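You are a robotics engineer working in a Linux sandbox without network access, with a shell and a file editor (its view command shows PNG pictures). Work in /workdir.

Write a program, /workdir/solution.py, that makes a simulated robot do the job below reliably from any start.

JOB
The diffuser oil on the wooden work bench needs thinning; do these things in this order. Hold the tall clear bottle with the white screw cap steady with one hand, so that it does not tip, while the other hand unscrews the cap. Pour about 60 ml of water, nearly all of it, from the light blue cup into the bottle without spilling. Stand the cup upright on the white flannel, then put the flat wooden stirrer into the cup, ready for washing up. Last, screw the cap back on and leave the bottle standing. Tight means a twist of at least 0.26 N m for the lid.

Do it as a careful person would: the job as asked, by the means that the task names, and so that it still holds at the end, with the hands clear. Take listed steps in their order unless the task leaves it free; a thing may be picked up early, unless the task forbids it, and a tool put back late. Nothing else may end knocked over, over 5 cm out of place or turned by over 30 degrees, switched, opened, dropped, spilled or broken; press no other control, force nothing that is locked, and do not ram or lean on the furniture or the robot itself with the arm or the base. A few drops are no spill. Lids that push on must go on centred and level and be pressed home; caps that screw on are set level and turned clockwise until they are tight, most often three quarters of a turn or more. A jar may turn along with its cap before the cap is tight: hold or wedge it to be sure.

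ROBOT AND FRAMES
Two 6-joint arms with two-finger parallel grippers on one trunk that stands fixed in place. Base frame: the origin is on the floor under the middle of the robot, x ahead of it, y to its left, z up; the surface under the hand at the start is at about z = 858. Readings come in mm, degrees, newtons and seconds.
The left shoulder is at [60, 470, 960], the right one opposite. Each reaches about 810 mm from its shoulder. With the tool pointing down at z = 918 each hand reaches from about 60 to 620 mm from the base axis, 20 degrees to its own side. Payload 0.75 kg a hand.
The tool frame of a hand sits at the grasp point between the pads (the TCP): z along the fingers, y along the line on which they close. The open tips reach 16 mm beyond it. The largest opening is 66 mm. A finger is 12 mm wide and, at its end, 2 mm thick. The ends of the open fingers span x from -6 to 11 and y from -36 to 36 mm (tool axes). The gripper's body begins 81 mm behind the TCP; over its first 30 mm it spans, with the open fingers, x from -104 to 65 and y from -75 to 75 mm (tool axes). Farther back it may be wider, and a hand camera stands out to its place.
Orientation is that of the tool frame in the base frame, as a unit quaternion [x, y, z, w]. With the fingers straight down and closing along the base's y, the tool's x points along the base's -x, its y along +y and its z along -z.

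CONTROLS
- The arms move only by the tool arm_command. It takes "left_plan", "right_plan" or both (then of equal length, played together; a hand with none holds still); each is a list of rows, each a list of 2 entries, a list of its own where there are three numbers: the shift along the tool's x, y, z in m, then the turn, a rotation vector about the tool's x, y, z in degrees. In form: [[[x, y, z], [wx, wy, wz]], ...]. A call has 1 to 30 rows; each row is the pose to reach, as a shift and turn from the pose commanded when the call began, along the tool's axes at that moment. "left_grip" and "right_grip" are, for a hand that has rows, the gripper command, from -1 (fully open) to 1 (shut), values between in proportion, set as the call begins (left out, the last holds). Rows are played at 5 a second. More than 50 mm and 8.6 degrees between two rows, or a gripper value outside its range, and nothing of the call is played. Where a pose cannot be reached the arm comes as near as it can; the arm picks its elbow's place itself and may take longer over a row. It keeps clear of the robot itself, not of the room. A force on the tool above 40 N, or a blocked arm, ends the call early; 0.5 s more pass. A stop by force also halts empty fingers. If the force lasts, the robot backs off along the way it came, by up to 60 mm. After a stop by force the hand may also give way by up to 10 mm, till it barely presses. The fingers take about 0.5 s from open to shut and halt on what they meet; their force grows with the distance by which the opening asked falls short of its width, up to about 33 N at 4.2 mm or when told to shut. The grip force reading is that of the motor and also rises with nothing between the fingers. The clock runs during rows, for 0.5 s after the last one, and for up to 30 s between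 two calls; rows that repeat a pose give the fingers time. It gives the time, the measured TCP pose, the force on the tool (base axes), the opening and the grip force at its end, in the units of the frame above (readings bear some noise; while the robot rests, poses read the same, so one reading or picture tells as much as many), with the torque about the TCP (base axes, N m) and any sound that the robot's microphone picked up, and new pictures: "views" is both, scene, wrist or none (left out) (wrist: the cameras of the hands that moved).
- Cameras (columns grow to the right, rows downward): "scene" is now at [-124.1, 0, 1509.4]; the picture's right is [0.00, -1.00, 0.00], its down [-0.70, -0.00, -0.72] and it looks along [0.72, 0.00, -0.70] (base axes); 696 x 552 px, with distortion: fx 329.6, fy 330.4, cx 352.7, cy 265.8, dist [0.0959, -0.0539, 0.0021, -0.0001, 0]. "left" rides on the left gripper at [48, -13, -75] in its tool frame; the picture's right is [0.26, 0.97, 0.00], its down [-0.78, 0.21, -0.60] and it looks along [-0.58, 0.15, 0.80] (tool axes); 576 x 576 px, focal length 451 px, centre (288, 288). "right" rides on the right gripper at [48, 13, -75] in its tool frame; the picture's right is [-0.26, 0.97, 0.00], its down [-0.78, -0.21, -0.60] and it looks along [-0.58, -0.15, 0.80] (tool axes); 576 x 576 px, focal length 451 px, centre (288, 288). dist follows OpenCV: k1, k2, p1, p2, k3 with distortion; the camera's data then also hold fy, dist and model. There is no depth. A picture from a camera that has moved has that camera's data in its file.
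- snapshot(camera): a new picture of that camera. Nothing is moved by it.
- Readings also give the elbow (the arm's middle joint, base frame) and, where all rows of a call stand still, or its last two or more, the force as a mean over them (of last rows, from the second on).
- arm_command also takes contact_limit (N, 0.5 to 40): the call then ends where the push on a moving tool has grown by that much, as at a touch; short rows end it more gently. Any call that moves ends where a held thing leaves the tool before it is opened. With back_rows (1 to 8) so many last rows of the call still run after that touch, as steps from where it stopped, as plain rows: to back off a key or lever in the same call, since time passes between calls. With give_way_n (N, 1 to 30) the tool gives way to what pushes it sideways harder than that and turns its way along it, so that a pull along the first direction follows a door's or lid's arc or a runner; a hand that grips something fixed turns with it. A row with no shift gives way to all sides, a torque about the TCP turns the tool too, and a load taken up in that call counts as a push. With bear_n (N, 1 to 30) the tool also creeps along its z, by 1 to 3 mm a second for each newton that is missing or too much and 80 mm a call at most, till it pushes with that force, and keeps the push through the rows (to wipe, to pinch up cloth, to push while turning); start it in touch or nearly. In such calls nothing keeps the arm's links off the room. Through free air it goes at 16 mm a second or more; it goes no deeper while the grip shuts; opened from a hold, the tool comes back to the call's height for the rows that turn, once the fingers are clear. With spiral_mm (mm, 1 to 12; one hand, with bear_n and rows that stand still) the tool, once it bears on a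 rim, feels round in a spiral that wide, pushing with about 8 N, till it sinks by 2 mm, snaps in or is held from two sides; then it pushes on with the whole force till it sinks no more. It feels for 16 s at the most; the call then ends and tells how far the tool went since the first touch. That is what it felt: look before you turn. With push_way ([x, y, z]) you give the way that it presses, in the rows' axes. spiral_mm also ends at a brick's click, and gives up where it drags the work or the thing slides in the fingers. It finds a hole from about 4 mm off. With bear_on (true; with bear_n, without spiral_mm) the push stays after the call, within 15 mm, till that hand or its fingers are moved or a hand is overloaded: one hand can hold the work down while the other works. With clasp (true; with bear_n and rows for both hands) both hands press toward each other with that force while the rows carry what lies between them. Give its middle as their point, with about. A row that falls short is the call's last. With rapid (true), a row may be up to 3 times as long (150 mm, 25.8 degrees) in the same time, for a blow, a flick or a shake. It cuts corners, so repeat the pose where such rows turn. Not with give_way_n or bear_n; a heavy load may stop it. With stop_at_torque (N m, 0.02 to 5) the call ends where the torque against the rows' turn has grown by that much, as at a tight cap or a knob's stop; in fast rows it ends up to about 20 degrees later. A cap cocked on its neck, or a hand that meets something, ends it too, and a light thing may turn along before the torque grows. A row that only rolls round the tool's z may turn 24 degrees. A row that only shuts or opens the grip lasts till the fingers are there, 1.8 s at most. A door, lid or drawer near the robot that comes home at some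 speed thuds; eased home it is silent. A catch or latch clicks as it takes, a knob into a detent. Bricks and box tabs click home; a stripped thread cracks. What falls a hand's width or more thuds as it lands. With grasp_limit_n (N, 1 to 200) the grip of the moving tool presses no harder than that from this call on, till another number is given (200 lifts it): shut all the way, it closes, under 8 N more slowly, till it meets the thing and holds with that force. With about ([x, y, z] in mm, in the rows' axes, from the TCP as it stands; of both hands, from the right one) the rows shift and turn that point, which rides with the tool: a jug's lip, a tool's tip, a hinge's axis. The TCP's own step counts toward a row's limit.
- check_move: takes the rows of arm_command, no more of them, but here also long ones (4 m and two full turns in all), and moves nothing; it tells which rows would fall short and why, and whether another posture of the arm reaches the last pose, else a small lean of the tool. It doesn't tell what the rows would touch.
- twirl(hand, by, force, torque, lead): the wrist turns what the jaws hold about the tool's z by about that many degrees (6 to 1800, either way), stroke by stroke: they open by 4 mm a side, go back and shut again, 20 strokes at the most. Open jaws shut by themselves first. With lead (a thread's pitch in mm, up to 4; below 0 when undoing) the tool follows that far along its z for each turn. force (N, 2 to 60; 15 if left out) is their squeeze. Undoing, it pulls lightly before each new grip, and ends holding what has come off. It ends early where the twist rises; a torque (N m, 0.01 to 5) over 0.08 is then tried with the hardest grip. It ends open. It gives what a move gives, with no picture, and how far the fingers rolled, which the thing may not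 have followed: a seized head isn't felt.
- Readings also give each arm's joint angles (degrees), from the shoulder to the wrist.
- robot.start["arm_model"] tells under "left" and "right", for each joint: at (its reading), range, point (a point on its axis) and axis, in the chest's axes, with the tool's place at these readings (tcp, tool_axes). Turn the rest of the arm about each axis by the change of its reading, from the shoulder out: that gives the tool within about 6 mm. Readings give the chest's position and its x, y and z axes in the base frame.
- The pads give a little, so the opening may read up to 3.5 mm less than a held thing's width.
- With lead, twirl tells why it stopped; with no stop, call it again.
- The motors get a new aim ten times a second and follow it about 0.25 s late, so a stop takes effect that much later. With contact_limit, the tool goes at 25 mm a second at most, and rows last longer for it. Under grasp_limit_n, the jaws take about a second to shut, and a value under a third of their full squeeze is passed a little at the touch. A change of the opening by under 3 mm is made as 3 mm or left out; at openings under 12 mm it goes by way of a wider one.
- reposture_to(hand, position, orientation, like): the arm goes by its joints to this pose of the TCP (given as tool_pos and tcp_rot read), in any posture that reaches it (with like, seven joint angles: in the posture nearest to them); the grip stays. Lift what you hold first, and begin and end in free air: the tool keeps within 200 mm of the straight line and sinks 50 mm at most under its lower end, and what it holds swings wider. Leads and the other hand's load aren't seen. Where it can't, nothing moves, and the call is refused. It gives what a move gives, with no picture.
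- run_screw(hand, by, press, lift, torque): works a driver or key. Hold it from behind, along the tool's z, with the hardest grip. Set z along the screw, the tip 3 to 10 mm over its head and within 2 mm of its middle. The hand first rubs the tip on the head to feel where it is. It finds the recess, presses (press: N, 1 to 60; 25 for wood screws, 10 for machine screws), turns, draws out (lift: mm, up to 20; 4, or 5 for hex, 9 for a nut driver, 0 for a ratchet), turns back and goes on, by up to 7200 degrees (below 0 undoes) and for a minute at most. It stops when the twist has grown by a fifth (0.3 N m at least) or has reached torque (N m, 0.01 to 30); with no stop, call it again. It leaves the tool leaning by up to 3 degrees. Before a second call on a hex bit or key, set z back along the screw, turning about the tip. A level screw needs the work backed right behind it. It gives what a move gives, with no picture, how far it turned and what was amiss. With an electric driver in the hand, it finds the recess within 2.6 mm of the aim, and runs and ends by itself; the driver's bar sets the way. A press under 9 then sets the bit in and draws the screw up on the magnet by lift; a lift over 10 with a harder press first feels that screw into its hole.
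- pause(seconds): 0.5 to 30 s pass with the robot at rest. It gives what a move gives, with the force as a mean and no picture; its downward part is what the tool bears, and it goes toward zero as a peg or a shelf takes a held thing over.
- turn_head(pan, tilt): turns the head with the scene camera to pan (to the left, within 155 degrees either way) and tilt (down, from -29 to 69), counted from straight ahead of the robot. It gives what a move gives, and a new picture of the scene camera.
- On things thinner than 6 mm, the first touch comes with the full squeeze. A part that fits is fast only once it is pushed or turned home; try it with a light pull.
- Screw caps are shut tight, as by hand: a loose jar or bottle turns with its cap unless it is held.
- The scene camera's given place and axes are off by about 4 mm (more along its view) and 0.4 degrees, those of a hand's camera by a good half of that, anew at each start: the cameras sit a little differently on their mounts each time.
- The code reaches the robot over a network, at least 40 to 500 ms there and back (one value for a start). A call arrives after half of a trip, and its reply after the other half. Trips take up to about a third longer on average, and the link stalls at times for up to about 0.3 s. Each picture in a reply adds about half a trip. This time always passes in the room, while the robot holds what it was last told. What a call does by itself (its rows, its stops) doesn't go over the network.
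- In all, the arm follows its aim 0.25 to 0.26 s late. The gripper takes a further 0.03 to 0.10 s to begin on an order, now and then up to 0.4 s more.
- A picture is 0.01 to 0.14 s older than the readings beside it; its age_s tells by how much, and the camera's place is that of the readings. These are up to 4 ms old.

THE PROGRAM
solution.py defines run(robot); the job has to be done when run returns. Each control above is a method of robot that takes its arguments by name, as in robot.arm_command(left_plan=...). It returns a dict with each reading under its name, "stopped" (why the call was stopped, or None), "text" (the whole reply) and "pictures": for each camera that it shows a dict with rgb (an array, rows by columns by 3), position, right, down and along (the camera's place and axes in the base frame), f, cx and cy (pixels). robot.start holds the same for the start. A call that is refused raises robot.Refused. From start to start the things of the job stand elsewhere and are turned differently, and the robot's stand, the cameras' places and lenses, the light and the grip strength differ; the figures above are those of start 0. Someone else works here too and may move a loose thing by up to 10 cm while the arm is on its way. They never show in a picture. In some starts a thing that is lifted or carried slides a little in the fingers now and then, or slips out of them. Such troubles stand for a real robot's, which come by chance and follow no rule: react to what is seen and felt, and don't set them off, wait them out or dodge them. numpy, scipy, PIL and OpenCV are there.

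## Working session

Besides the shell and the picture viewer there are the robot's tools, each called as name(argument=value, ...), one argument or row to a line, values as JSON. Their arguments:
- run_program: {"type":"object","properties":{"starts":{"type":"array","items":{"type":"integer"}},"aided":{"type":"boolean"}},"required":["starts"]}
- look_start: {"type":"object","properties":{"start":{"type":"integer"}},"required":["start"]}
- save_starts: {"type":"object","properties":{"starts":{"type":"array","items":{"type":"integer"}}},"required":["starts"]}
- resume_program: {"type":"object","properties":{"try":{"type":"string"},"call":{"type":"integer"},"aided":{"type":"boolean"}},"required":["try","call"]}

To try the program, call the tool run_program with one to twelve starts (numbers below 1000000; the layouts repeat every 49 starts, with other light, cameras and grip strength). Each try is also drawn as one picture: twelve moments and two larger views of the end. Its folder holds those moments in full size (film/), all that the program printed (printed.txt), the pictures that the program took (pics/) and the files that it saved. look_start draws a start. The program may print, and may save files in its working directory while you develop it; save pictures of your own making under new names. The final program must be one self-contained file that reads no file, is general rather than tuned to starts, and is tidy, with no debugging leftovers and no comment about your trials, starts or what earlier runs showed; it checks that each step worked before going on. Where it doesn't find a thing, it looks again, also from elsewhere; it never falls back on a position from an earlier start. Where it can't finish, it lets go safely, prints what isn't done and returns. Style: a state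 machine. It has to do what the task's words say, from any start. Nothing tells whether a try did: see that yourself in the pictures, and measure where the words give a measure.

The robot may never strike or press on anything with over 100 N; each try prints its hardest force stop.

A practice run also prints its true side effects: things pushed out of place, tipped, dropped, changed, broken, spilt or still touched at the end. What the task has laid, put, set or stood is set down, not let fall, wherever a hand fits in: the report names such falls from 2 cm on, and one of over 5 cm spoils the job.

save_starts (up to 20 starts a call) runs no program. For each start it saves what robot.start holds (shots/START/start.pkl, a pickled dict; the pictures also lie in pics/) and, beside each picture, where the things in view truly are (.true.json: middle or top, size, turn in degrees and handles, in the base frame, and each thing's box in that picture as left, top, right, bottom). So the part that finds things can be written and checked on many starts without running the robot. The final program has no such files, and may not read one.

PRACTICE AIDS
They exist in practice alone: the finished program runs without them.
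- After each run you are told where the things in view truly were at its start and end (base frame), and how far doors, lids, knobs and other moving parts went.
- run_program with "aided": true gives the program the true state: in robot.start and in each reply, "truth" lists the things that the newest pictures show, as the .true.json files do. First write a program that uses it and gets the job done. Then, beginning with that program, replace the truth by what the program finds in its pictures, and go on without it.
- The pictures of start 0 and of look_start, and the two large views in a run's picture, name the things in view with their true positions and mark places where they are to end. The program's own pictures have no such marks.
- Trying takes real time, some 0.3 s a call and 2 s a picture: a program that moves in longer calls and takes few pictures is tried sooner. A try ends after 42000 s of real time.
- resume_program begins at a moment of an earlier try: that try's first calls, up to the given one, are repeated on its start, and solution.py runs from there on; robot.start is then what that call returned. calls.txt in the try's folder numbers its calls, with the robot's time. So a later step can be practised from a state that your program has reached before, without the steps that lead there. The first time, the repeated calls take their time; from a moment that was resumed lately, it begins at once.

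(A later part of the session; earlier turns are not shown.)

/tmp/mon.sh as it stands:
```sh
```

```bash
cd /workdir; cat dev/g_job.py
```

```text
# ---------------------------------------------------------------- the job

BENCH_HEIGHT = 858
POUR_TILTS = [0, 15, 30, 48, 50, 54, 58, 62, 66, 70, 75, 78, 82.3]
HOOK = [(0, 32, 0), (7, 14, 16), (7, -7, 16), (7, -3, 16), (-8, -6, 16), (-4, -12, 0), (0, -22, 0)]
STRIDE = 20
TIGHT, LEAST_FRICTION = 0.26, 0.2
NEARBY = 150
TRIES = 6
STEPS = {
    "calibrate_arms": "calibrating the arms",
    "find_things": "finding the things",
    "unscrew": "unscrewing the cap",
    "pour": "pouring the water",
    "stand_cup": "standing the cup on the flannel",
    "dip_stirrer": "putting the stirrer into the cup",
    "set_cap_on": "setting the cap on the bottle",
    "tighten": "screwing the cap tight",
    "return_bottle": "standing the bottle where it was",
}


def pouring_stance(mouth, heading, lip, tilt):
    """The cup, tilted along a heading, with the point of its rim at the bearing `lip` close over the bottle's mouth."""
    ahead = np.interp(tilt, [0, 30, 48, 60, 72], [-45, -24, -3, -3, -5.5])
    above = (2.5 + np.clip((ahead + 15) * np.tan(np.radians(86.4 - max(tilt, 30))), 0, 30)
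             + np.interp(tilt, [0, 40, 52], [20, 4, 0]))
    return (turned(frame(mouth), heading) @ frame((ahead, 0, above), rot_y(np.radians(tilt)))
            @ turned(frame((-Cup.RIM, 0, -Cup.HEIGHT)), -lip))


class Job(Handler):
    """A state machine: each state is a method that returns the name of the next."""

    def __init__(self, robot):
        super().__init__(robot)
        self.step = self.holder = self.home = None
        self.cramped = self.cocked = False
        self.bad_places, self.screwed = [], 0

    def run(self):
        state, troubles = "calibrate_arms", collections.Counter()
        while state:
            self.step = state if state in STEPS else self.step
            self.whim = self.chance.normal(0, 3, 3) * (troubles[self.step] > 1)
            try:
                state = getattr(self, state)()
            except (Trouble, ValueError, IndexError, cv2.error) as trouble:
                print(f"Trouble in {STEPS[self.step]}: {trouble}")
                troubles[self.step] += 3 if isinstance(trouble, Stuck) else 1
                self.cramped = isinstance(trouble, Cramped)
                state = "recover" if troubles[self.step] < TRIES else "give_up"

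    # plans

    def pouring(self, arm, hold):
        """Stances: off the bottle, tilted just short of pouring (the fourth), and on until a sip is left in the cup."""
        scripts = []
        for heading, lip in itertools.product(range(0, 360, 10), (-60, 60, -40, 40)):
            stances = [raised(pouring_stance(self.bottle.place + UP * Bottle.MOUTH, heading, lip, tilt), height)
                       for tilt, height in zip(POUR_TILTS, [60, 25, 22, 16] + [0] * 20)]
            stances[0] = frame(-35 * tool_axes(heading, 0)[:, 2]) @ stances[0]
            scripts.append((0, stances, hold))
        return next(self.space(arm, tip_balls(Cup.girth, self.cup, hold), [self.bottle]).plans(scripts), None)

    def standing(self, arm, hold):
        places = [(np.hypot(x, y) / 5, raised(self.flannel.pose @ frame((x, y, 0)), Flannel.THICK))
                  for x, y, _ in [(0, 0, 0), *ring(20, 0, 8)]]
        return next(self.puttings(arm, self.cup, hold, places, [self.flannel]), None)

    def returning(self, arm, hold):
        places = [(np.hypot(x, y) / 10, self.home @ frame((x, y, 0))) for x, y, _ in [(0, 0, 0), *ring(80, 0, 8)]]
        places = [(cost, pose) for cost, pose in places if self.bench.look_up(self.bench.bare, pose[None, :3, 3]) > 40]
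        return next(self.puttings(arm, self.bottle, hold, places), None)

    def dipping(self, arm, hold):
        """Stances: the paddle over the cup, at its rim and on its floor, then the hand backed off."""
        if Stirrer.TIP[0] - hold[0, 3] < Cup.HEIGHT + 15:
            return None
        scripts = []
        for heading, lean in itertools.product(range(0, 360, 15), (22, -22)):
            axes = rot_y(np.radians(90 - lean))
            stances = [turned(frame(self.cup.place), heading) @ frame((ahead * np.sign(lean), 0, z), axes)
                       @ frame(np.negative(Stirrer.TIP))
                       for ahead, z in ((-4, Cup.HEIGHT + 30), (-4, Cup.HEIGHT - 10), (12, Cup.FLOOR + 3))]
            scripts.append((0, stances + [withdrawn(stances[-1], hold, Stirrer.stand_off)], hold))
        return next(self.space(arm, tip_balls(Stirrer.span), [self.cup]).plans(scripts), None)

    def turning(self, arm, partner, place):
        """Stances of the cap: over the bottle, then on its seat through one clockwise stroke."""
        seat = frame(place + UP * Bottle.CAP_SEAT)
        scripts = []
        for heading, (short, stroke) in itertools.product(range(0, 360, 10), ((0, 100), (0.5, 80), (1.5, 60), (4, 40))):
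            stances = [turned(seat, heading - angle) for angle in range(0, stroke + 1, STRIDE)]
            scripts += [(short + cost, [raised(stances[0], 56), *stances], hold) for cost, hold in Cap.grips]
        return next(self.space(arm, tip_balls(Cap.span), [self.bottle], [partner]).plans(scripts), None)

    def hooking(self, arm, partner, place, hold):
        """Stances of the cap: over the bottle, tilted, resting on the mouth (the third), snug, righted, on, turned."""
        scripts = []
        for heading, way in itertools.product(range(0, 360, 10), (-1, 1)):
            mouth = turned(frame(place + UP * Bottle.MOUTH), heading)
            stances = [mouth @ frame((way * x, 0, z), rot_y(np.radians(way * tilt))) for x, z, tilt in HOOK]
            scripts.append((0, stances + [raised(turned(stances[-1], -2 * STRIDE), -5)], hold))
        return next(self.space(arm, tip_balls(Cap.span), [self.bottle], [partner]).plans(scripts), None)

    def steadying(self, workers, work, pose):
        """The plan by which one hand holds the bottle so that the other, one of the workers, can work on its top."""
        options = []
        for arm in workers:
            for plan in itertools.islice(self.graspings(arm.other, self.bottle, Bottle.grips, pose), 4):
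                sequel = work(arm, arm.other.posture(plan.stances[1] @ plan.hold), pose[:3, 3])
                options.append(sequel and plan._replace(cost=plan.cost + sequel.cost))
        return cheapest(options)

    def screwing(self, pose):
        return self.steadying(self.arms.values(), self.turning, pose)

    def capping(self, arm, hold):
        return self.steadying([arm], functools.partial(self.hooking, hold=hold), self.bottle.pose)

    # both hands on the bottle

    def steady_bottle(self, workers, work):
        """Takes the bottle by its neck and brings the other hand over it. Returns that hand's plan."""
        if not self.holder:
            self.park()
            plan = self.steadying(workers, work, self.bottle.pose)
            self.surround(self.bottle, plan)
            self.shut(plan.arm, self.bottle)
            self.holder = plan.arm
        plan = work(self.holder.other, self.holder.goal, self.bottle.place)
        if plan is None:
            raise Trouble("the bottle's top is out of reach")
        self.travel(plan.arm, plan.path[0])
        return plan

    def straddle_cap(self, height):
        """Steadies the bottle and brings open fingers round the cap, which sits at a height over its seat.

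        Returns that hand, its stroke in degrees and a point on the cap's axis.
        """
        plan = self.steady_bottle(self.arms.values(), self.turning)
        arm, seat = plan.arm, raised(plan.stances[1], height)
        self.grip(arm, Cap.span)
        self.line(arm, seat @ plan.hold, speed=50.0)
        seen, share = fit_held(self.cap, [self.view(arm)], seat, [2, 2, 2, 0.3, 0.3, 0])
        axis = seen[:3, 3] if share > 0.5 and gap_between(seen, seat)[0] < 7 else seat[:3, 3]
        self.line(arm, frame(axis, seat[:3, :3]) @ plan.hold)
        return arm, STRIDE * (len(plan.stances) - 2), axis

    def swing(self, arm, axis, degrees, lead=0.0):
        """Turns the tool round the upright through `axis`, anticlockwise, rising by `lead` in a full turn."""
        tool = frame(-axis) @ arm.forward(arm.goal)
        angles = np.linspace(0, degrees, int(abs(degrees) / 8) + 2)[1:]
        self.line(arm, *[turned(frame(axis + UP * lead * angle / 360), angle) @ tool for angle in angles])

    def regrip_cap(self, arm, axis, degrees):
        self.grip(arm, Cap.span)
        self.swing(arm, axis, degrees)
        self.settle(arm, tries=2)
        self.shut(arm, self.cap)

    def stride(self, arm, axis, lead=0.0):
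        """Turns the tool one stride clockwise. Returns the twist read against it, the joints' friction included."""
        self.swing(arm, axis, -STRIDE, lead)
        return self.reply[arm.name + "_moment"][2]

    def shift_cap(self, arm, height):
        """Moves the cap up or down, and tells whether it went along against the hand that holds the bottle."""
        before = arm.pose[2, 3] - self.holder.pose[2, 3]
        self.line(arm, raised(arm.forward(arm.goal), height), speed=20.0)
        return (arm.pose[2, 3] - self.holder.pose[2, 3] - before) / height > 0.6

    def take_cap_off(self):
        arm, stroke, axis = self.straddle_cap(0)
        for needed in (320, 150, 150, 150):
            for angle in np.diff(np.linspace(0, needed, -(-needed // stroke) + 1)):
                self.regrip_cap(arm, axis, -angle)
                self.swing(arm, axis, angle, Bottle.LEAD)
            if self.shift_cap(arm, 12):
                break
            self.shift_cap(arm, -12)
        else:
            raise Stuck("the cap does not come off")
        tool = arm.forward(arm.goal)
        stance = frame([*axis[:2], tool[2, 3] - Cap.GRIP_HEIGHT], rot_z(np.arctan2(tool[1, 2], tool[0, 2])))
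        arm.thing, arm.hold, self.bottle.shut = self.cap, np.linalg.inv(stance) @ tool, False
        self.leave(arm, raised(tool, 40))
        self.check_hold(arm)
        self.free_bottle()
        self.travel(arm.other, READY)

    def hook_cap(self, arm, stances):
        """Rests the tilted cap on the mouth, draws its low edge snug round the neck and rights it on the way down.

        Tells whether it went on.
        """
        self.line(arm, *stances[1:3] @ arm.hold, speed=20.0, spin=15.0)
        rest = arm.load_pose[2, 3]
        stances = raised(stances, rest - self.bottle.place[2] - Bottle.MOUTH)
        self.line(arm, *stances[3:-1] @ arm.hold, speed=12.0, spin=12.0)
        if arm.load_pose[2, 3] < rest - 11:
            return True
        self.line(arm, raised(arm.pose, 12), speed=30.0)
        return False

    def start_thread(self, arm):
        """Presses the hooked cap lightly onto its thread, turns it until that holds it, and lets go."""
        self.ease(arm)
        self.line(arm, raised(arm.pose, -6), speed=12.0)
        axis = arm.load_pose[:3, 3]
        arm.thing, self.bottle.shut, self.screwed = None, True, 2 * STRIDE
        self.swing(arm, axis, -self.screwed, Bottle.LEAD)
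        self.ease(arm)
        self.grip(arm, Cap.span)
        self.swing(arm, axis, self.screwed)
        self.leave(arm, arm.entry)

    def free_bottle(self):
        holder, self.holder = self.holder, None
        self.grip(holder, Bottle.span)
        self.leave(holder, backed(holder.forward(holder.goal), Bottle.stand_off))

    def back_out(self):
        """Both hands leave their work, the one that holds the bottle last."""
        for arm in sorted(self.arms.values(), key=lambda arm: arm is self.holder):
            self.back_off(arm)
        self.holder = None

    # checks

    def cup_on_flannel(self):
        return np.abs(apply(np.linalg.inv(self.flannel.pose), self.cup.place)[:2]).max() < 40

    def inspect_cup(self):
        """Locates the standing cup, and tells whether there is wood to be seen in its mouth."""
        arm = self.arms["left" if self.cup.place[1] > 0 else "right"]
        views = [self.look(arm, self.cup.place + UP * 50, dip=55)]
        self.park()
        views.append(self.scene())
        self.confirm(self.cup, views)
        mouth = apply(self.cup.pose, [ring(radius, Cup.HEIGHT) for radius in np.sqrt(np.arange(20, 800, 40))])
        return any(np.mean(sample(light_blue(view), view.project(mouth)) < 0.25) > 0.035 for view in views)

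    # the states

    def calibrate_arms(self):
        self.views += self.survey()
        zeros = {arm: arm.zero for arm in self.arms.values()}
        try:
            points = calibrate(self.views, [*zeros, self.head])
        finally:
            for arm, zero in zeros.items():
                arm.goal = arm.goal + arm.zero - zero
        near = points[(np.abs(points[:, 0] - 500) < 300) & (np.abs(points[:, 2] - BENCH_HEIGHT) < 30)]
        if len(near) < 20:
            raise Trouble("the bench top is not to be seen")
        height = np.percentile(near[:, 2], 20)
        balance(self.views, height)
        self.map_bench(height)
        return "find_things"

    def find_things(self):
        wanted = self.cup, self.bottle, self.stirrer, self.flannel
        self.find([thing for thing in wanted if thing.pose is None], self.views)
        self.map_bench(np.median([self.bench.z] + [thing.place[2] for thing in wanted if thing.pose is not None]))
        if any(thing.pose is None for thing in wanted):
            self.find(wanted, self.look_round())
            self.map_bench(self.bench.z)
        missing = [thing.name for thing in wanted if thing.pose is None]
        if missing:
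            raise Trouble("not found: " + ", ".join(missing))
        return "unscrew"

    def unscrew(self):
        if self.bottle.shut:
            plan = self.screwing(self.bottle.pose)
            if not self.bad_places and (plan is None or plan.cost > 6):
                return "make_room"
            self.take_cap_off()
        return "pour"

    def pour(self):
        """Pours in one steady tilt, since a stream that falters runs down the cup's outside."""
        plan = self.fetch(self.cup, self.pouring)
        arm = plan.arm
        self.travel(arm, plan.path[0])
        self.line(arm, *[stance @ arm.hold for stance in plan.stances[1:4]], speed=80.0, spin=18.0)
        stances = self.sight_up(plan, self.bottle, 190)
        self.line(arm, *stances[3:5] @ arm.hold, speed=30.0, spin=8.0)
        self.settle(arm, 1.5)
        if self.watch_hold(arm):
            self.line(arm, stances[4] @ arm.hold, speed=30.0, spin=8.0)
        self.line(arm, *stances[5:] @ arm.hold, speed=80.0, spin=12.0)
        self.call("pause", seconds=3.0)
        self.watch_hold(arm)
        if np.degrees(np.arccos(arm.load_pose[2, 2])) < POUR_TILTS[-1] - 4:
            raise Trouble("the cup has not been tilted far enough")
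        self.line(arm, *stances[-2::-1] @ arm.hold, speed=80.0, spin=30.0)
        self.travel(arm.other, READY)
        return "stand_cup"

    def stand_cup(self):
        if self.carrier(self.cup) or not self.cup_on_flannel():
            plan = self.fetch(self.cup, self.standing)
            self.travel(plan.arm, plan.path[0])
            view = self.look(plan.arm.other, self.flannel.place, dip=45, beside=plan.path)
            self.confirm(self.flannel, [view, self.scene()])
            self.put(plan)
            self.park()
        self.inspect_cup()
        if not self.cup_on_flannel():
            raise Trouble("the cup does not stand on the flannel")
        return "dip_stirrer"

    def dip_stirrer(self):
        if not self.cup_on_flannel():
            return "stand_cup"
        if not self.stirrer.done:
            plan = self.fetch(self.stirrer, self.dipping)
            self.travel(plan.arm, plan.path[0])
            stances = self.sight_up(plan, self.cup, 110)
            for stance in stances[:3]:
                self.line(plan.arm, stance @ plan.arm.hold, speed=40.0)
            self.stirrer.done = True
            self.let_go(plan.arm, stances[2])
            self.park()
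        if not self.inspect_cup():
            self.stirrer.pose = frame([*self.cup.place[:2], self.bench.z])
            self.stirrer.done = not self.find([self.stirrer], self.look_round())
            raise Trouble("the stirrer is not to be seen in the cup")
        return "set_cap_on"

    def set_cap_on(self):
        if self.cocked and self.bottle.shut:
            self.take_cap_off()
        self.cocked = False
        if not self.bottle.shut:
            arm = self.fetch(self.cap, self.capping).arm.other
            stances = self.steady_bottle([arm], functools.partial(self.hooking, hold=arm.hold)).stances
            self.check_hold(arm)
            if not any(self.hook_cap(arm, frame(stances[0][:3, 1] * aside) @ stances) for aside in (0, 4, -4, 7, -7)):
                raise Trouble("the cap does not go onto the neck")
            self.start_thread(arm)
        return "tighten"

    def tighten(self):
        """Turns the cap in strides until, grip after grip, it takes the tight twist more than open fingers do."""
        arm, stroke, axis = self.straddle_cap(Bottle.LEAD)
        idle = max(LEAST_FRICTION, *[self.stride(arm, axis) for _ in range(stroke // STRIDE)])
        angle, firm = stroke, 0
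        while firm < 4 and self.screwed < 800:
            if angle == stroke or firm:
                self.regrip_cap(arm, axis, angle)
                angle = 0
            angle, self.screwed = angle + STRIDE, self.screwed + STRIDE
            twist = self.stride(arm, axis, Bottle.LEAD * (not firm)) - idle
            firm = firm + 1 if twist > TIGHT else max(firm - 1, 0)
        self.grip(arm, Cap.span)
        self.swing(arm, axis, angle)
        self.leave(arm, raised(arm.forward(arm.goal), 56))
        self.free_bottle()
        self.park()
        if firm < 4 or self.screwed < 220:
            self.step, self.cocked = "set_cap_on", True
            raise Trouble("the cap has not run down its thread and has to come off again")
        return "return_bottle"

    def return_bottle(self):
        if self.home is None or not self.carrier(self.bottle) and gap_between(self.bottle.pose, self.home)[0] < NEARBY:
            return None
        plan = self.fetch(self.bottle, self.returning)
        self.travel(plan.arm, plan.path[0])
        self.put(plan)
        self.park()
        return None

    def recover(self):
        self.back_out()
        for arm in self.arms.values():
            self.anchor(arm)
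        if self.bench:
            self.park()
            self.find_again()
        crowded = self.cramped or self.carrier(self.bottle)
        return "make_room" if crowded and self.step != "return_bottle" else self.step

    def make_room(self):
        """Stands the bottle where both hands can work on it, off wherever it was in the way or out of reach."""
        self.empty_hands(but=self.bottle)
        arm = self.carrier(self.bottle)
        if not arm:
            pose = self.bottle.pose
            arm = self.pick(self.bottle, dict.fromkeys(self.arms.values(), Bottle.grips))
            self.home = pose if self.home is None else self.home
            self.bad_places.append(pose[:3, 3])
        here = arm.load_pose[:2, 3]
        way = (450, -130 * np.sign(self.flannel.place[1])) - here
        self.put_aside(arm, self.screwing, here + way * min(1, 110 / np.linalg.norm(way)), self.bad_places)
        return self.step

    def give_up(self):
        steps = list(STEPS.values())
        print("Not done: " + ", ".join(steps[steps.index(STEPS[self.step]):]))
        for action in (self.back_out, self.empty_hands, self.park):
                action()
        return None


def run(robot):
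    Job(robot).run()
```

```bash
cd /workdir/dev; cat par.txt; echo; cat main.py spy.py devlog.py pourexp.py sets.txt S mk.sh; cat t9.py t11.py t14.py t15.py t20.py t21.py; ls ../runs | tail -30
```

```text
{'cap':7000}

def run(robot):
    global ROBOT,JOB
    ROBOT=robot=Logged(robot); spy(); t0=time.time(); cfg=eval(open('/workdir/dev/par.txt').read())
    JOB=restore(robot,cfg['ck'])[0] if cfg.get('ck') else Job(robot); seen=set()
    def wrap(state):
        f=getattr(Job,state)
        def w(J):
            if state=='calibrate_arms' and cfg.get('state'): return cfg['state']
            if state==cfg.get('stop') or time.time()-t0>cfg.get('cap',9e9): return None
            say('==',state,'%.0fs'%(time.time()-t0))
            if J.bench and state not in seen and state!='find_things':
                for v in J.views: v.__dict__.pop('tints',0); v.__dict__.pop('black',0)
                checkpoint(robot,(J,state),state); seen.add(state)
            try: return f(J)
            except Exception as t:
                say('TROUBLE',repr(t)); say(' < '.join(f.name+str(f.lineno) for f in traceback.extract_tb(t.__traceback__)[::-1] if f.name!='w')); raise
        setattr(Job,state,w)
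    exec(open('/workdir/dev/'+cfg['fix']).read() if cfg.get('fix') else '',globals())
    for state in [*STEPS,'recover','make_room','give_up']: wrap(state)
    try: JOB.run()
    finally:
        say('== end','%.0fs'%(time.time()-t0))
        open('say.txt','w').write('\n'.join(LOG)+'\n'); pickle.dump(FITS,open('fits.pkl','wb')); robot.save()
import traceback, os
LOG=[]
def say(*a): LOG.append('%4d '%(len(ROBOT.log)-1)+' '.join(('%.2f'%x if isinstance(x,(float,np.floating)) else str(x)) for x in a))
def six(a,b): d=np.linalg.inv(a)@b; return np.r_[d[:3,3],Rot.from_matrix(d[:3,:3]).as_rotvec(degrees=True)]
FITS=[]
def spy():
    import sys
    g=globals()
    def wrap(owner,name,after):
        f=owner[name] if isinstance(owner,dict) else getattr(owner,name)
        def w(*a,**k):
            r=f(*a,**k); after(sys._getframe(1).f_code.co_name,r,*a,**k); return r
        w.__name__=name
        owner.__setitem__(name,w) if isinstance(owner,dict) else setattr(owner,name,w)
    def keep(tag,parts,views,pose): FITS.append((len(ROBOT.log)-1,tag,[(v.tag,np.concatenate([v.project(outline(v,apply(pose,p[0]))[0]@apply(pose,p[0])) for p in parts])) for v in views[:3]]))
    def vi(c,r,v,pic,car): v.tag=(len(ROBOT.log)-1,getattr(car,'name','scene'))
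    wrap(View,'__init__',vi)
    def fo(c,r,parts,views,guess,*a):
        if c not in('locate','fit_held'):
            x=''
            if c=='bottle_twist': x='Mz %.2f %.2f '%(JOB.reply['left_moment'][2],JOB.reply['right_moment'][2])+trr(ROBOT.log[-1][2],'lid','oil bottle')
            say(c,'fit',six(guess,r[0]),r[1],x); keep(c,parts,views,r[0])
    wrap(g,'fit_outline',fo)
    def fh(c,r,t,views,guess,*a): say(c,'held',t.name,six(guess,r[0]),r[1]); keep(c,t.parts,views,r[0])
    wrap(g,'fit_held',fh)
    def lo(c,r,t,views,*a): say('locate',t.name,r[0][:3,3],r[1],'' if t.pose is None else r[0][:3,3]-t.place); keep('loc',t.parts,views,r[0])
    wrap(g,'locate',lo)
    wrap(Handler,'shut',lambda c,r,d,a,t: say('shut',a.name,t.name,a.opening,six(a.forward(a.goal),a.pose)))
    wrap(Driver,'touch_down',lambda c,r,d,a,p: say('touch',a.pose[:3,3]-p[:3,3],*['%.1f:%d'%(ROBOT.log[i][2][a.name+'_tool_pos'][2]-d.reply[a.name+'_tool_pos'][2],ROBOT.log[i][2][a.name+'_force'][2]) for i in(-4,-3,-2,-1) if 'left_force' in ROBOT.log[i][2]]))
    wrap(Handler,'let_go',lambda c,r,d,a,s: say('let_go',a.name,s[:3,3]))
    wrap(Driver,'call',lambda c,r,d,*a,**k: r.get('stopped') and say('STOP',r['stopped'][:200]))
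    wrap(Job,'stride',lambda c,r,d,a,*x: say('stride',r,d.reply[a.other.name+'_moment'][2],trr(d.reply,'lid','oil bottle')))
    wrap(Job,'hook_cap',lambda c,r,d,a,s: say('hook',r,*[trr(ROBOT.log[i][2],'lid','oil bottle') for i in((-2,-1) if r else (-3,-2))]))
    wrap(Job,'inspect_cup',lambda c,r,d: say('inspect',r))
    wrap(Job,'shift_cap',lambda c,r,d,a,h: say('shift_cap',h,r,a.pose[:3,3]-a.forward(a.goal)[:3,3]))
def trr(r,*names): return '; '.join('%s y%s t%s'%(t['centre'],t.get('yaw'),t.get('tilt')) for n in names for t in [truth(r,n)] if t)
import pickle, time
class Logged:
    def __init__(self, robot):
        self._r=robot; self.start=robot.start; self.Refused=robot.Refused; self.log=[('start',{},robot.start)]
    def __getattr__(self,name):
        def f(**kw):
            r=getattr(self._r,name)(**kw); self.log.append((name,kw,r)); return r
        return f
    def save(self): pickle.dump(self.log,open('log.pkl','wb'))
np.set_printoptions(suppress=True,linewidth=200,precision=1)
def truth(r,name):
    for t in r.get('truth',[]):
        if name in t['name']: return t
class _P(pickle.Pickler):
    def persistent_id(self,o):
        if isinstance(o,Logged): return 'ROBOT'
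        n=getattr(o,'__name__',None) if callable(o) else None
        if n and globals().get(n) is o and o.__module__==Logged.__module__: return n
class _U(pickle.Unpickler):
    def persistent_load(self,n): return self.robot if n=='ROBOT' else globals()[n]
def checkpoint(robot,obj,name):
    with open(f'ck_{name}.pkl','wb') as f: _P(f).dump(obj)
def restore(robot,path):
    u=_U(open('/workdir/runs/'+path,'rb')); u.robot=robot
    return u.load()
def after_survey(robot,run):
    log=pickle.load(open(f'/workdir/runs/{run}/log.pkl','rb')); st=robot.start; robot.start=log[0][2]
    d=Driver(robot); robot.start=st
    for c,e in zip([*d.arms.values(),d.head],pickle.load(open(f'/workdir/runs/{run}/cal.pkl','rb'))[0]): c.error=e
    for a in d.arms.values(): a.note(st); d.rejoin(a); d.anchor(a)
    return d
def brief(r):
    return ' | '.join(l for l in r['text'].split('\n') if not any(k in l for k in ('tool_pos','tcp_rot','joint angles','elbow','chest','head pan','allow a turn')))
def tr(d,*names):
    return '; '.join('%s %s y%s t%s'%(n,t['centre'],t.get('yaw'),t.get('tilt')) for n in names for t in [truth(d.reply,n)] if t)
import os
SETS=eval(open('/workdir/dev/sets.txt').read())
for IDX in range(99):
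    try: os.mkdir('/workdir/dev/lock/%d'%IDX); break
    except FileExistsError: pass
    except OSError:
        IDX=int(abs(hash(str(ROBOT.start['left_force'])))); break
PAR=SETS[IDX%len(SETS)]; say('PAR',IDX,PAR)
def pouring_stance(mouth, heading, lip, tilt):
    ahead = np.interp(tilt, [0, 30, 48, 60, 72], [-45, -24, PAR['a0'], PAR['a0'], PAR['a1']])
    above = (PAR['gap'] + np.clip((ahead + 15) * np.tan(np.radians(86.4 - max(tilt, 30))), 0, 30)
             + np.interp(tilt, [0, 40, 52], [23-PAR['gap'], 7-PAR['gap'], 0]))
    return (turned(frame(mouth), heading) @ frame((ahead, 0, above), rot_y(np.radians(tilt)))
            @ turned(frame((-Cup.RIM, 0, -Cup.HEIGHT)), -lip))
def _lip(J,arm,r):
    P=arm.load_pose; c=truth(r,'beaker'); b=truth(r,'oil bottle'); m=np.array([*b['centre'][:2],b['foot_top_z'][1]])
    h=unit(P[:3,2]*[1,1,0]); t=np.radians(c['tilt']); ax=h*np.sin(t)+UP*np.cos(t); dn=h*np.cos(t)-UP*np.sin(t)
    lip=np.array(c['centre'])+ax*42.5+dn*33.1-m
    say('LIP',c['tilt'],b['tilt'],np.round([lip@h,lip@np.cross(UP,h),lip[2]],1),'hd %.0f'%np.degrees(np.arctan2(h[1],h[0]))); return lip
def _looks(J,arm,qs):
    for q in qs:
        J.travel(arm,q); J.view(arm); say('SPOT')
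def _pour(self):
    plan = self.fetch(self.cup, self.pouring)
    arm = plan.arm
    self.travel(arm, plan.path[0])
    qs=[]; v=None
    for _ in range(2):
        v=self.look(arm.other,self.bottle.place+UP*30,apart=v,dip=60,beside=plan.path); qs.append(arm.other.goal); say('SPOT')
    self.travel(arm.other, READY)
    self.line(arm, *[stance @ arm.hold for stance in plan.stances[1:4]], speed=80.0, spin=18.0)
    stances = self.sight_up(plan, self.bottle, 190)
    true=_lip(self,arm,self.reply); P=arm.load_pose; h=unit(P[:3,2]*[1,1,0])
    est=apply(P,ring(33.1,85,360)); est=est[est[:,2].argmin()]-self.bottle.place-UP*213
    say('ERR',true-est); stances=frame(est-true)@stances
    self.line(arm, *stances[3:5] @ arm.hold, speed=30.0, spin=8.0)
    self.settle(arm, 1.5)
    _lip(self,arm,self.robot.snapshot(camera=arm.other.name))
    self.line(arm, *stances[5:] @ arm.hold, speed=80.0, spin=PAR['spin'])
    _lip(self,arm,self.robot.snapshot(camera=arm.other.name))
    self.call("pause", seconds=1.5)
    _lip(self,arm,self.robot.snapshot(camera=arm.other.name))
    self.line(arm, *stances[-2::-1] @ arm.hold, speed=120.0, spin=36.0)
    _looks(self,arm.other,qs[::-1])
    return None
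Job.pour=_pour
[dict(a0=2,a1=0,gap=3,spin=8),dict(a0=0,a1=-4,gap=3,spin=8),dict(a0=0,a1=-4,gap=1,spin=8),dict(a0=-2,a1=-4,gap=2,spin=16),
 dict(a0=2,a1=-2,gap=1,spin=4.5),dict(a0=-5,a1=-7,gap=1,spin=12),dict(a0=2,a1=0,gap=0.5,spin=8),dict(a0=4,a1=-3,gap=2,spin=11)]
#!/bin/bash
echo "-- $1"; awk -v a=$2 -v b=$3 '$1>=a && $1<=b' /workdir/runs/$1/say.txt | cut -c1-125 | sed 's/  */ /g'
#!/bin/bash
cd /workdir/dev; cat [a-z]_*.py devlog.py spy.py $1 > ../solution.py
from lib import *
ims=[];B=[]
for name in sys.argv[1:]:
    R=Run(name); J=R.job('pour'); k0=[int(l.split()[0]) for l in open(f'../runs/{name}/say.txt') if '== stand_cup' in l][0]
    g=level_grid(J.bottle.place-125,J.bottle.place+125,J.bench.z,1.)[:250,:250]; V=[]
    for k in range(k0,len(R.log)):
        if R.log[k][0] in('snapshot','turn_head'): V.append(R.view(J,k))
    def top(V):
        S=[];W=[]
        for v in V:
            im=v.rgb.astype(np.float32)*v.carrier.gains; im[np.isnan(v.without(v.tints[0].copy(),J.bottle.spheres*[1,1,1,.85]))]=np.nan
            S.append(sample(im,v.project(g)))
        return np.nan_to_num(np.nanmedian(S,0)).clip(0,255).astype(np.uint8)[::-1,::-1]
    B.append(top(J.views)); ims.append(top(V))
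sheet(B+ims,len(ims))
from lib import *
ims=[]
def level(v,pose):
    pose,sh=fit_outline([Bottle.BAND,(Bottle.COLLAR,white,EDGE),(Bottle.LABEL,white,EDGE)],[v],pose,[2,2,1,0,0,4],(4,3,2,1.5))
    L=np.log(cv2.GaussianBlur(v.rgb.astype(np.float32),(0,0),.6)+5); r=ring(36.5,0,120,3.3); w=apply(pose,r)-pose[:3,3]
    far=unit(w)@unit((pose[:3,3]-v.origin)*[1,1,0])>.75; zs=np.arange(55,105,.2)
    p=np.array([sample(L[...,2],v.project(apply(pose,r[far]+UP*z))[None]).mean() for z in zs]); return zs[ndimage.gaussian_filter1d(p,3,order=1).argmax()]
for name in sys.argv[1:]:
    R=Run(name); J=R.job('stand_cup'); ks=[int(l.split()[0]) for l in open(f'../runs/{name}/say.txt') if 'watch_hold' in l]
    z=np.array([level(R.view(J,k),J.bottle.pose) for k in ks]); print(name,'%.1f'%z[0],((z-z[0])*5).round()[1:],[(R.truth(k,'beaker') or {}).get('tilt') for k in ks])
from lib import *
# true lip position relative to the true mouth (ahead, aside, above), from truth centre/tilt and the planned heading
for name in sys.argv[1:]:
    R=Run(name); J=R.job('stand_cup'); arm=J.carrier(J.cup)
    ks=[int(l.split()[0]) for l in open(f'../runs/{name}/say.txt') if 'watch_hold' in l][-4:]; out=[]
    for k in ks:
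        R.at(J,k); P=arm.load_pose; c=R.truth(k,'beaker'); b=R.truth(k,'oil bottle'); m=np.array([*b['centre'][:2],b['foot_top_z'][1]])
        h=unit(P[:3,2]*[1,1,0]); t=np.radians(c['tilt']); ax=h*np.sin(t)+UP*np.cos(t); dn=h*np.cos(t)-UP*np.sin(t)
        lip=np.array(c['centre'])+ax*42.5+dn*33.1-m
        out.append('t%d %s'%(c['tilt'],np.round([lip@h,lip@np.cross(UP,h),lip[2]],1)))
    print(name[4:],arm.name[0],'hd %.0f'%np.degrees(np.arctan2(h[1],h[0])),*out)
from lib import *
ims=[]
for name in sys.argv[1:]:
    R=Run(name); J=R.job('pour'); ks=[int(l.split()[0]) for l in open(f'../runs/{name}/say.txt') if 'watch_hold' in l][-4:]
    for k in ks:
        v=R.view(J,k); b=R.truth(k,'oil bottle'); c=R.truth(k,'beaker'); m=np.array([*b['centre'][:2],b['foot_top_z'][1]])
        px=v.project(np.array([m,m+UP*30])); d=px[1]-px[0]; s=330/80*np.linalg.norm(m-v.origin)/v.focal[0]
        M=cv2.getRotationMatrix2D(tuple(px[0]),np.degrees(np.arctan2(d[0],-d[1])),s); M[:,2]+=[165,165]-px[0]
        o=cv2.warpAffine(v.rgb,M,(330,330),flags=cv2.INTER_CUBIC); cv2.putText(o,f"{name[9:]} t{c['tilt']} b{b['tilt']}",(3,12),0,.45,(255,255,0),1); ims.append(o)
sheet(ims,4)
from lib import *
import warnings; warnings.simplefilter('ignore')
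ims=[]
for name in sys.argv[1:]:
    R=Run(name); J=R.job('pour'); L=open(f'../runs/{name}/say.txt').read().split('\n'); ks=[int(l.split()[0]) for l in L if 'SPOT' in l][-4:]
    par=[l for l in L if 'PAR' in l][0].split('{')[1]
    g=level_grid(J.bottle.place-150,J.bottle.place+151,J.bench.z,1.)[:300,:300]; D=[]
    for a,b in ((ks[0],ks[3]),(ks[1],ks[2])):
        T=[]
        for k in (a,b):
            v=R.view(J,k); _,r,bl=v.tints
            T.append(sample(v.without(bl-r,J.bottle.spheres*[1,1,1,.85]),v.project(g)))
        d=T[1]-T[0]; ok=np.isfinite(d); d=np.nan_to_num(d-np.nanmedian(d)); d=cv2.GaussianBlur(d,(0,0),1.2); d=d-ndimage.median_filter(d,31); d[~ok]=np.nan; D.append(d)
    d=np.nanmean(D,0); o=np.repeat((np.nan_to_num(d,nan=-.1)*900+60).clip(0,255).astype(np.uint8)[::-1,::-1,None],3,2).copy()
    cv2.putText(o,name[9:]+' '+''.join(c for c in par if c not in "' :}"),(3,12),0,.45,(255,255,0),1); ims.append(o); print(name,par,int((d>.07).sum()))
sheet(ims,4)
from lib import *
A=[];B=[];C=[]
for name in sys.argv[1:]:
    R=Run(name); J=R.job('pour'); L=open(f'../runs/{name}/say.txt').read().split('\n'); ks=[int(l.split()[0]) for l in L if 'LIP' in l][-2:]+[int(l.split()[0]) for l in L if 'SPOT' in l][-1:]
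    par=''.join(c for c in [l for l in L if 'PAR' in l][0].split('{')[1] if c not in "' :}")
    for k,ims,w,dz in zip(ks,(A,B,C),(70,70,260),(0,0,-150)):
        v=R.view(J,k); b=R.truth(k,'oil bottle'); m=np.array([*b['centre'][:2],b['foot_top_z'][1]+dz])
        px=v.project(np.array([m,m+UP*30])); d=px[1]-px[0]; s=260/w*np.linalg.norm(m-v.origin)/v.focal[0]
        M=cv2.getRotationMatrix2D(tuple(px[0]),np.degrees(np.arctan2(d[0],-d[1])),s); M[:,2]+=[130,110]-px[0]
        o=cv2.warpAffine(v.rgb,M,(260,260),flags=cv2.INTER_CUBIC); cv2.putText(o,name[9:]+' '+par,(3,12),0,.42,(255,255,0),1); ims.append(o)
sheet(A+B,len(A))
031_start37
031_start4
031_start7
031_start8
031_start9
032_start11
032_start13
032_start14
032_start15
032_start17
032_start18
032_start19
032_start29
033_start102
033_start151
033_start200
033_start249
033_start298
033_start347
033_start4
033_start53
034_start20
034_start21
034_start22
034_start23
034_start24
034_start25
034_start26
034_start27
worlds
```

```bash
cd /workdir/dev; cat lib.py; ls ../runs/034_start21 ../runs/034_start21/film; ps aux | grep -v grep | grep mon.sh
```

```text
import os
os.environ['OMP_NUM_THREADS']='1'; os.environ['OPENBLAS_NUM_THREADS']='1'
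import glob,sys
_here=os.path.dirname(os.path.abspath(__file__))
for _f in sorted(glob.glob(_here+'/[a-z]_*.py'))+[_here+'/devlog.py']:
    exec(compile(open(_f).read(),_f,'exec'))
def load(run):
    """views of a logged run: (arms, head, views, log); each view has .k (call number) and .reply"""
    log=pickle.load(open(run+'/log.pkl','rb'))
    arms={h:Arm(h,log[0][2]) for h in HANDS}; head=Head(); views=[]
    for k,(n,kw,r) in enumerate(log):
        for a in arms.values():
            if a.name+'_joint angles' in r: a.note(r)
        for c,p in r['pictures'].items():
            v=View(p,head if c=='scene' else arms[c]); v.k=k; v.reply=r; v.cam=c; views.append(v)
    return arms,head,views,log
from PIL import Image
def prep(run):
    arms,head,views,log=load(run); cs=[*arms.values(),head]
    if os.path.exists(run+'/cal.pkl'):
        errs,X=pickle.load(open(run+'/cal.pkl','rb'))
        for c,e in zip(cs,errs): c.error=e
    else:
        X=calibrate(views[3:23],cs); pickle.dump(([c.error for c in cs],X),open(run+'/cal.pkl','wb'))
    for v in views: v.place()
    balance(views[3:23],860.)
    return arms,head,views,log,X
def crop(v,pts,size=384,img=None,hull=True,pad=1.4):
    px=v.project(pts); c=(px.min(0)+px.max(0))/2; r=max(20,(px.max(0)-px.min(0)).max()/2*pad)
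    if r>288: c=np.array([288,288.]); r=288
    s=size/(2*r); M=np.array([[s,0,size/2-s*c[0]],[0,s,size/2-s*c[1]]])
    if img is None: img=v.rgb
    elif img.ndim==2: img=np.repeat((np.nan_to_num(img,nan=.3)*255).astype(np.uint8)[...,None],3,2)
    o=cv2.warpAffine(img,M,(size,size),flags=cv2.INTER_CUBIC)
    if hull: px=v.project(outline(v,pts)[0]@pts)
    for p in px*s+M[:,2]: cv2.circle(o,(int(round(p[0])),int(round(p[1]))),1,(255,0,0),-1)
    return o
def sheet(ims,cols,name='../m.png'):
    ims=list(ims)+[np.zeros_like(ims[0])]*(-len(ims)%cols)
    Image.fromarray(np.vstack([np.hstack(ims[i:i+cols]) for i in range(0,len(ims),cols)])).save(name)
def resumed(run,base):
    """views of a resumed run, with the calibration of the base run"""
    arms,head,_,_,_=prep('/workdir/runs/'+base); log=pickle.load(open('/workdir/runs/'+run+'/log.pkl','rb')); views=[]
    for k,(n,kw,r) in enumerate(log):
        for a in arms.values():
            if a.name+'_joint angles' in r: a.note(r)
        for c,p in r['pictures'].items():
            v=View(p,head if c=='scene' else arms[c]); v.k=k; v.reply=r; v.cam=c; views.append(v)
    return arms,head,views,log
NAMES={'bottle':'oil bottle','cup':'beaker','stirrer':'stirrer','flannel':'flannel'}
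def tru(log,n):
    for _,_,r in log[:26]:
        for t in r.get('truth',[]):
            if NAMES[n] in t['name'] and (n!='flannel' or min(np.ptp(np.array(t['corners'])[:,:2],axis=0))>140): return t
def world(run):
    f='/workdir/runs/'+run+'/things.pkl'
    arms,head,views,log,X=prep('/workdir/runs/'+run); views=views[3:23]
    T=[Cup(),Bottle(),Stirrer(),Flannel()]
    if not os.path.exists(f):
        z=np.percentile(X[(X[:,0]>200)&(X[:,0]<800)&(abs(X[:,2]-860)<30),2],20)
        pickle.dump([locate(t,views,level_grid((170,-700),(730,700),z),4)[0] for t in T],open(f,'wb'))
    for t,p in zip(T,pickle.load(open(f,'rb'))): t.pose=p
    return arms,head,views,log,T
class Run:
    """a logged job run: .job(state) restores a checkpoint, .view(J,k) rebuilds the picture of call k"""
    def __init__(s,name): s.name=name; s.log=pickle.load(open(f'/workdir/runs/{name}/log.pkl','rb'))
    def job(s,state): return restore(None,f'{s.name}/ck_{state}.pkl')[0]
    def at(s,J,k):
        for j in range(k,-1,-1):
            if 'left_joint angles' in s.log[j][2]:
                for a in J.arms.values(): a.note(s.log[j][2]); a.goal=a.joints
                return
    def view(s,J,k):
        s.at(J,k); (c,p),=s.log[k][2]['pictures'].items(); return View(p,J.arms.get(c,J.head))
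    def truth(s,k,name):
        for j in range(k,-1,-1):
            t=truth(s.log[j][2],name)
            if t: return t
def six(a,b): d=np.linalg.inv(a)@b; return np.r_[d[:3,3],Rot.from_matrix(d[:3,:3]).as_rotvec(degrees=True)]
../runs/034_start21:
calls.txt
ck_dip_stirrer.pkl
ck_pour.pkl
ck_stand_cup.pkl
ck_unscrew.pkl
film
film.png
fits.pkl
log.pkl
pics
printed.txt
say.txt
solution.py

../runs/034_start21/film:
00_0s.png
01_16s.png
02_44s.png
03_89s.png
04_116s.png
05_149s.png
06_182s.png
07_225s.png
08_273s.png
09_316s.png
10_380s.png
11_420s.png
agent     8332  0.0  0.1   5392  4192 ?        S    19:58   0:00 bash /tmp/mon.sh
```

```bash
cd /workdir/dev; kill 8332; R="034_start20 034_start21 034_start22 034_start23 034_start24 034_start25 034_start26 034_start27"; python t14.py $R; python t11.py $R; python t15.py $R; cp ../m.png ../m1.png; python t9.py $R 2>&1 | tail -3
```

```text
start20 l hd 10 t49 [-3.4 -2.  11.9] t81 [-3.8 -0.9  4. ]
start21 l hd 20 t50 [-2.7  2.6  9. ] t82 [-6.7  2.3  1.1]
start22 l hd 30 t49 [-4.  -0.4 10.9] t82 [-5.8 -0.9  2.1]
start23 l hd 0 t50 [-2.2  0.1 11. ] t82 [-3.3  0.   3.1]
start24 l hd 28 t50 [-2.6 -4.2 10. ] t83 [-1.3 -1.9  4.3]
start25 l hd 10 t49 [-2.3 -1.4 11.9] t82 [-4.5 -2.3  2.1]
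start26 l hd 10 t50 [-3.1  0.  12. ] t82 [-6.4 -1.9  6.1]
start27 l hd 20 t50 [-4.7  0.2  9. ] t81 [-6.3 -0.7  2. ]
034_start20 65.6 [63.] [49, 81]
034_start21 67.8 [61.] [50, 82]
034_start22 66.6 [63.] [49, 82]
034_start23 65.4 [65.] [50, 82]
034_start24 66.6 [-11.] [50, 83]
034_start25 65.0 [66.] [49, 82]
034_start26 84.0 [-140.] [50, 82]
034_start27 67.2 [-42.] [50, 81]
/workdir/dev/t9.py:13: RuntimeWarning: All-NaN slice encountered
  return np.nan_to_num(np.nanmedian(S,0)).clip(0,255).astype(np.uint8)[::-1,::-1]
```

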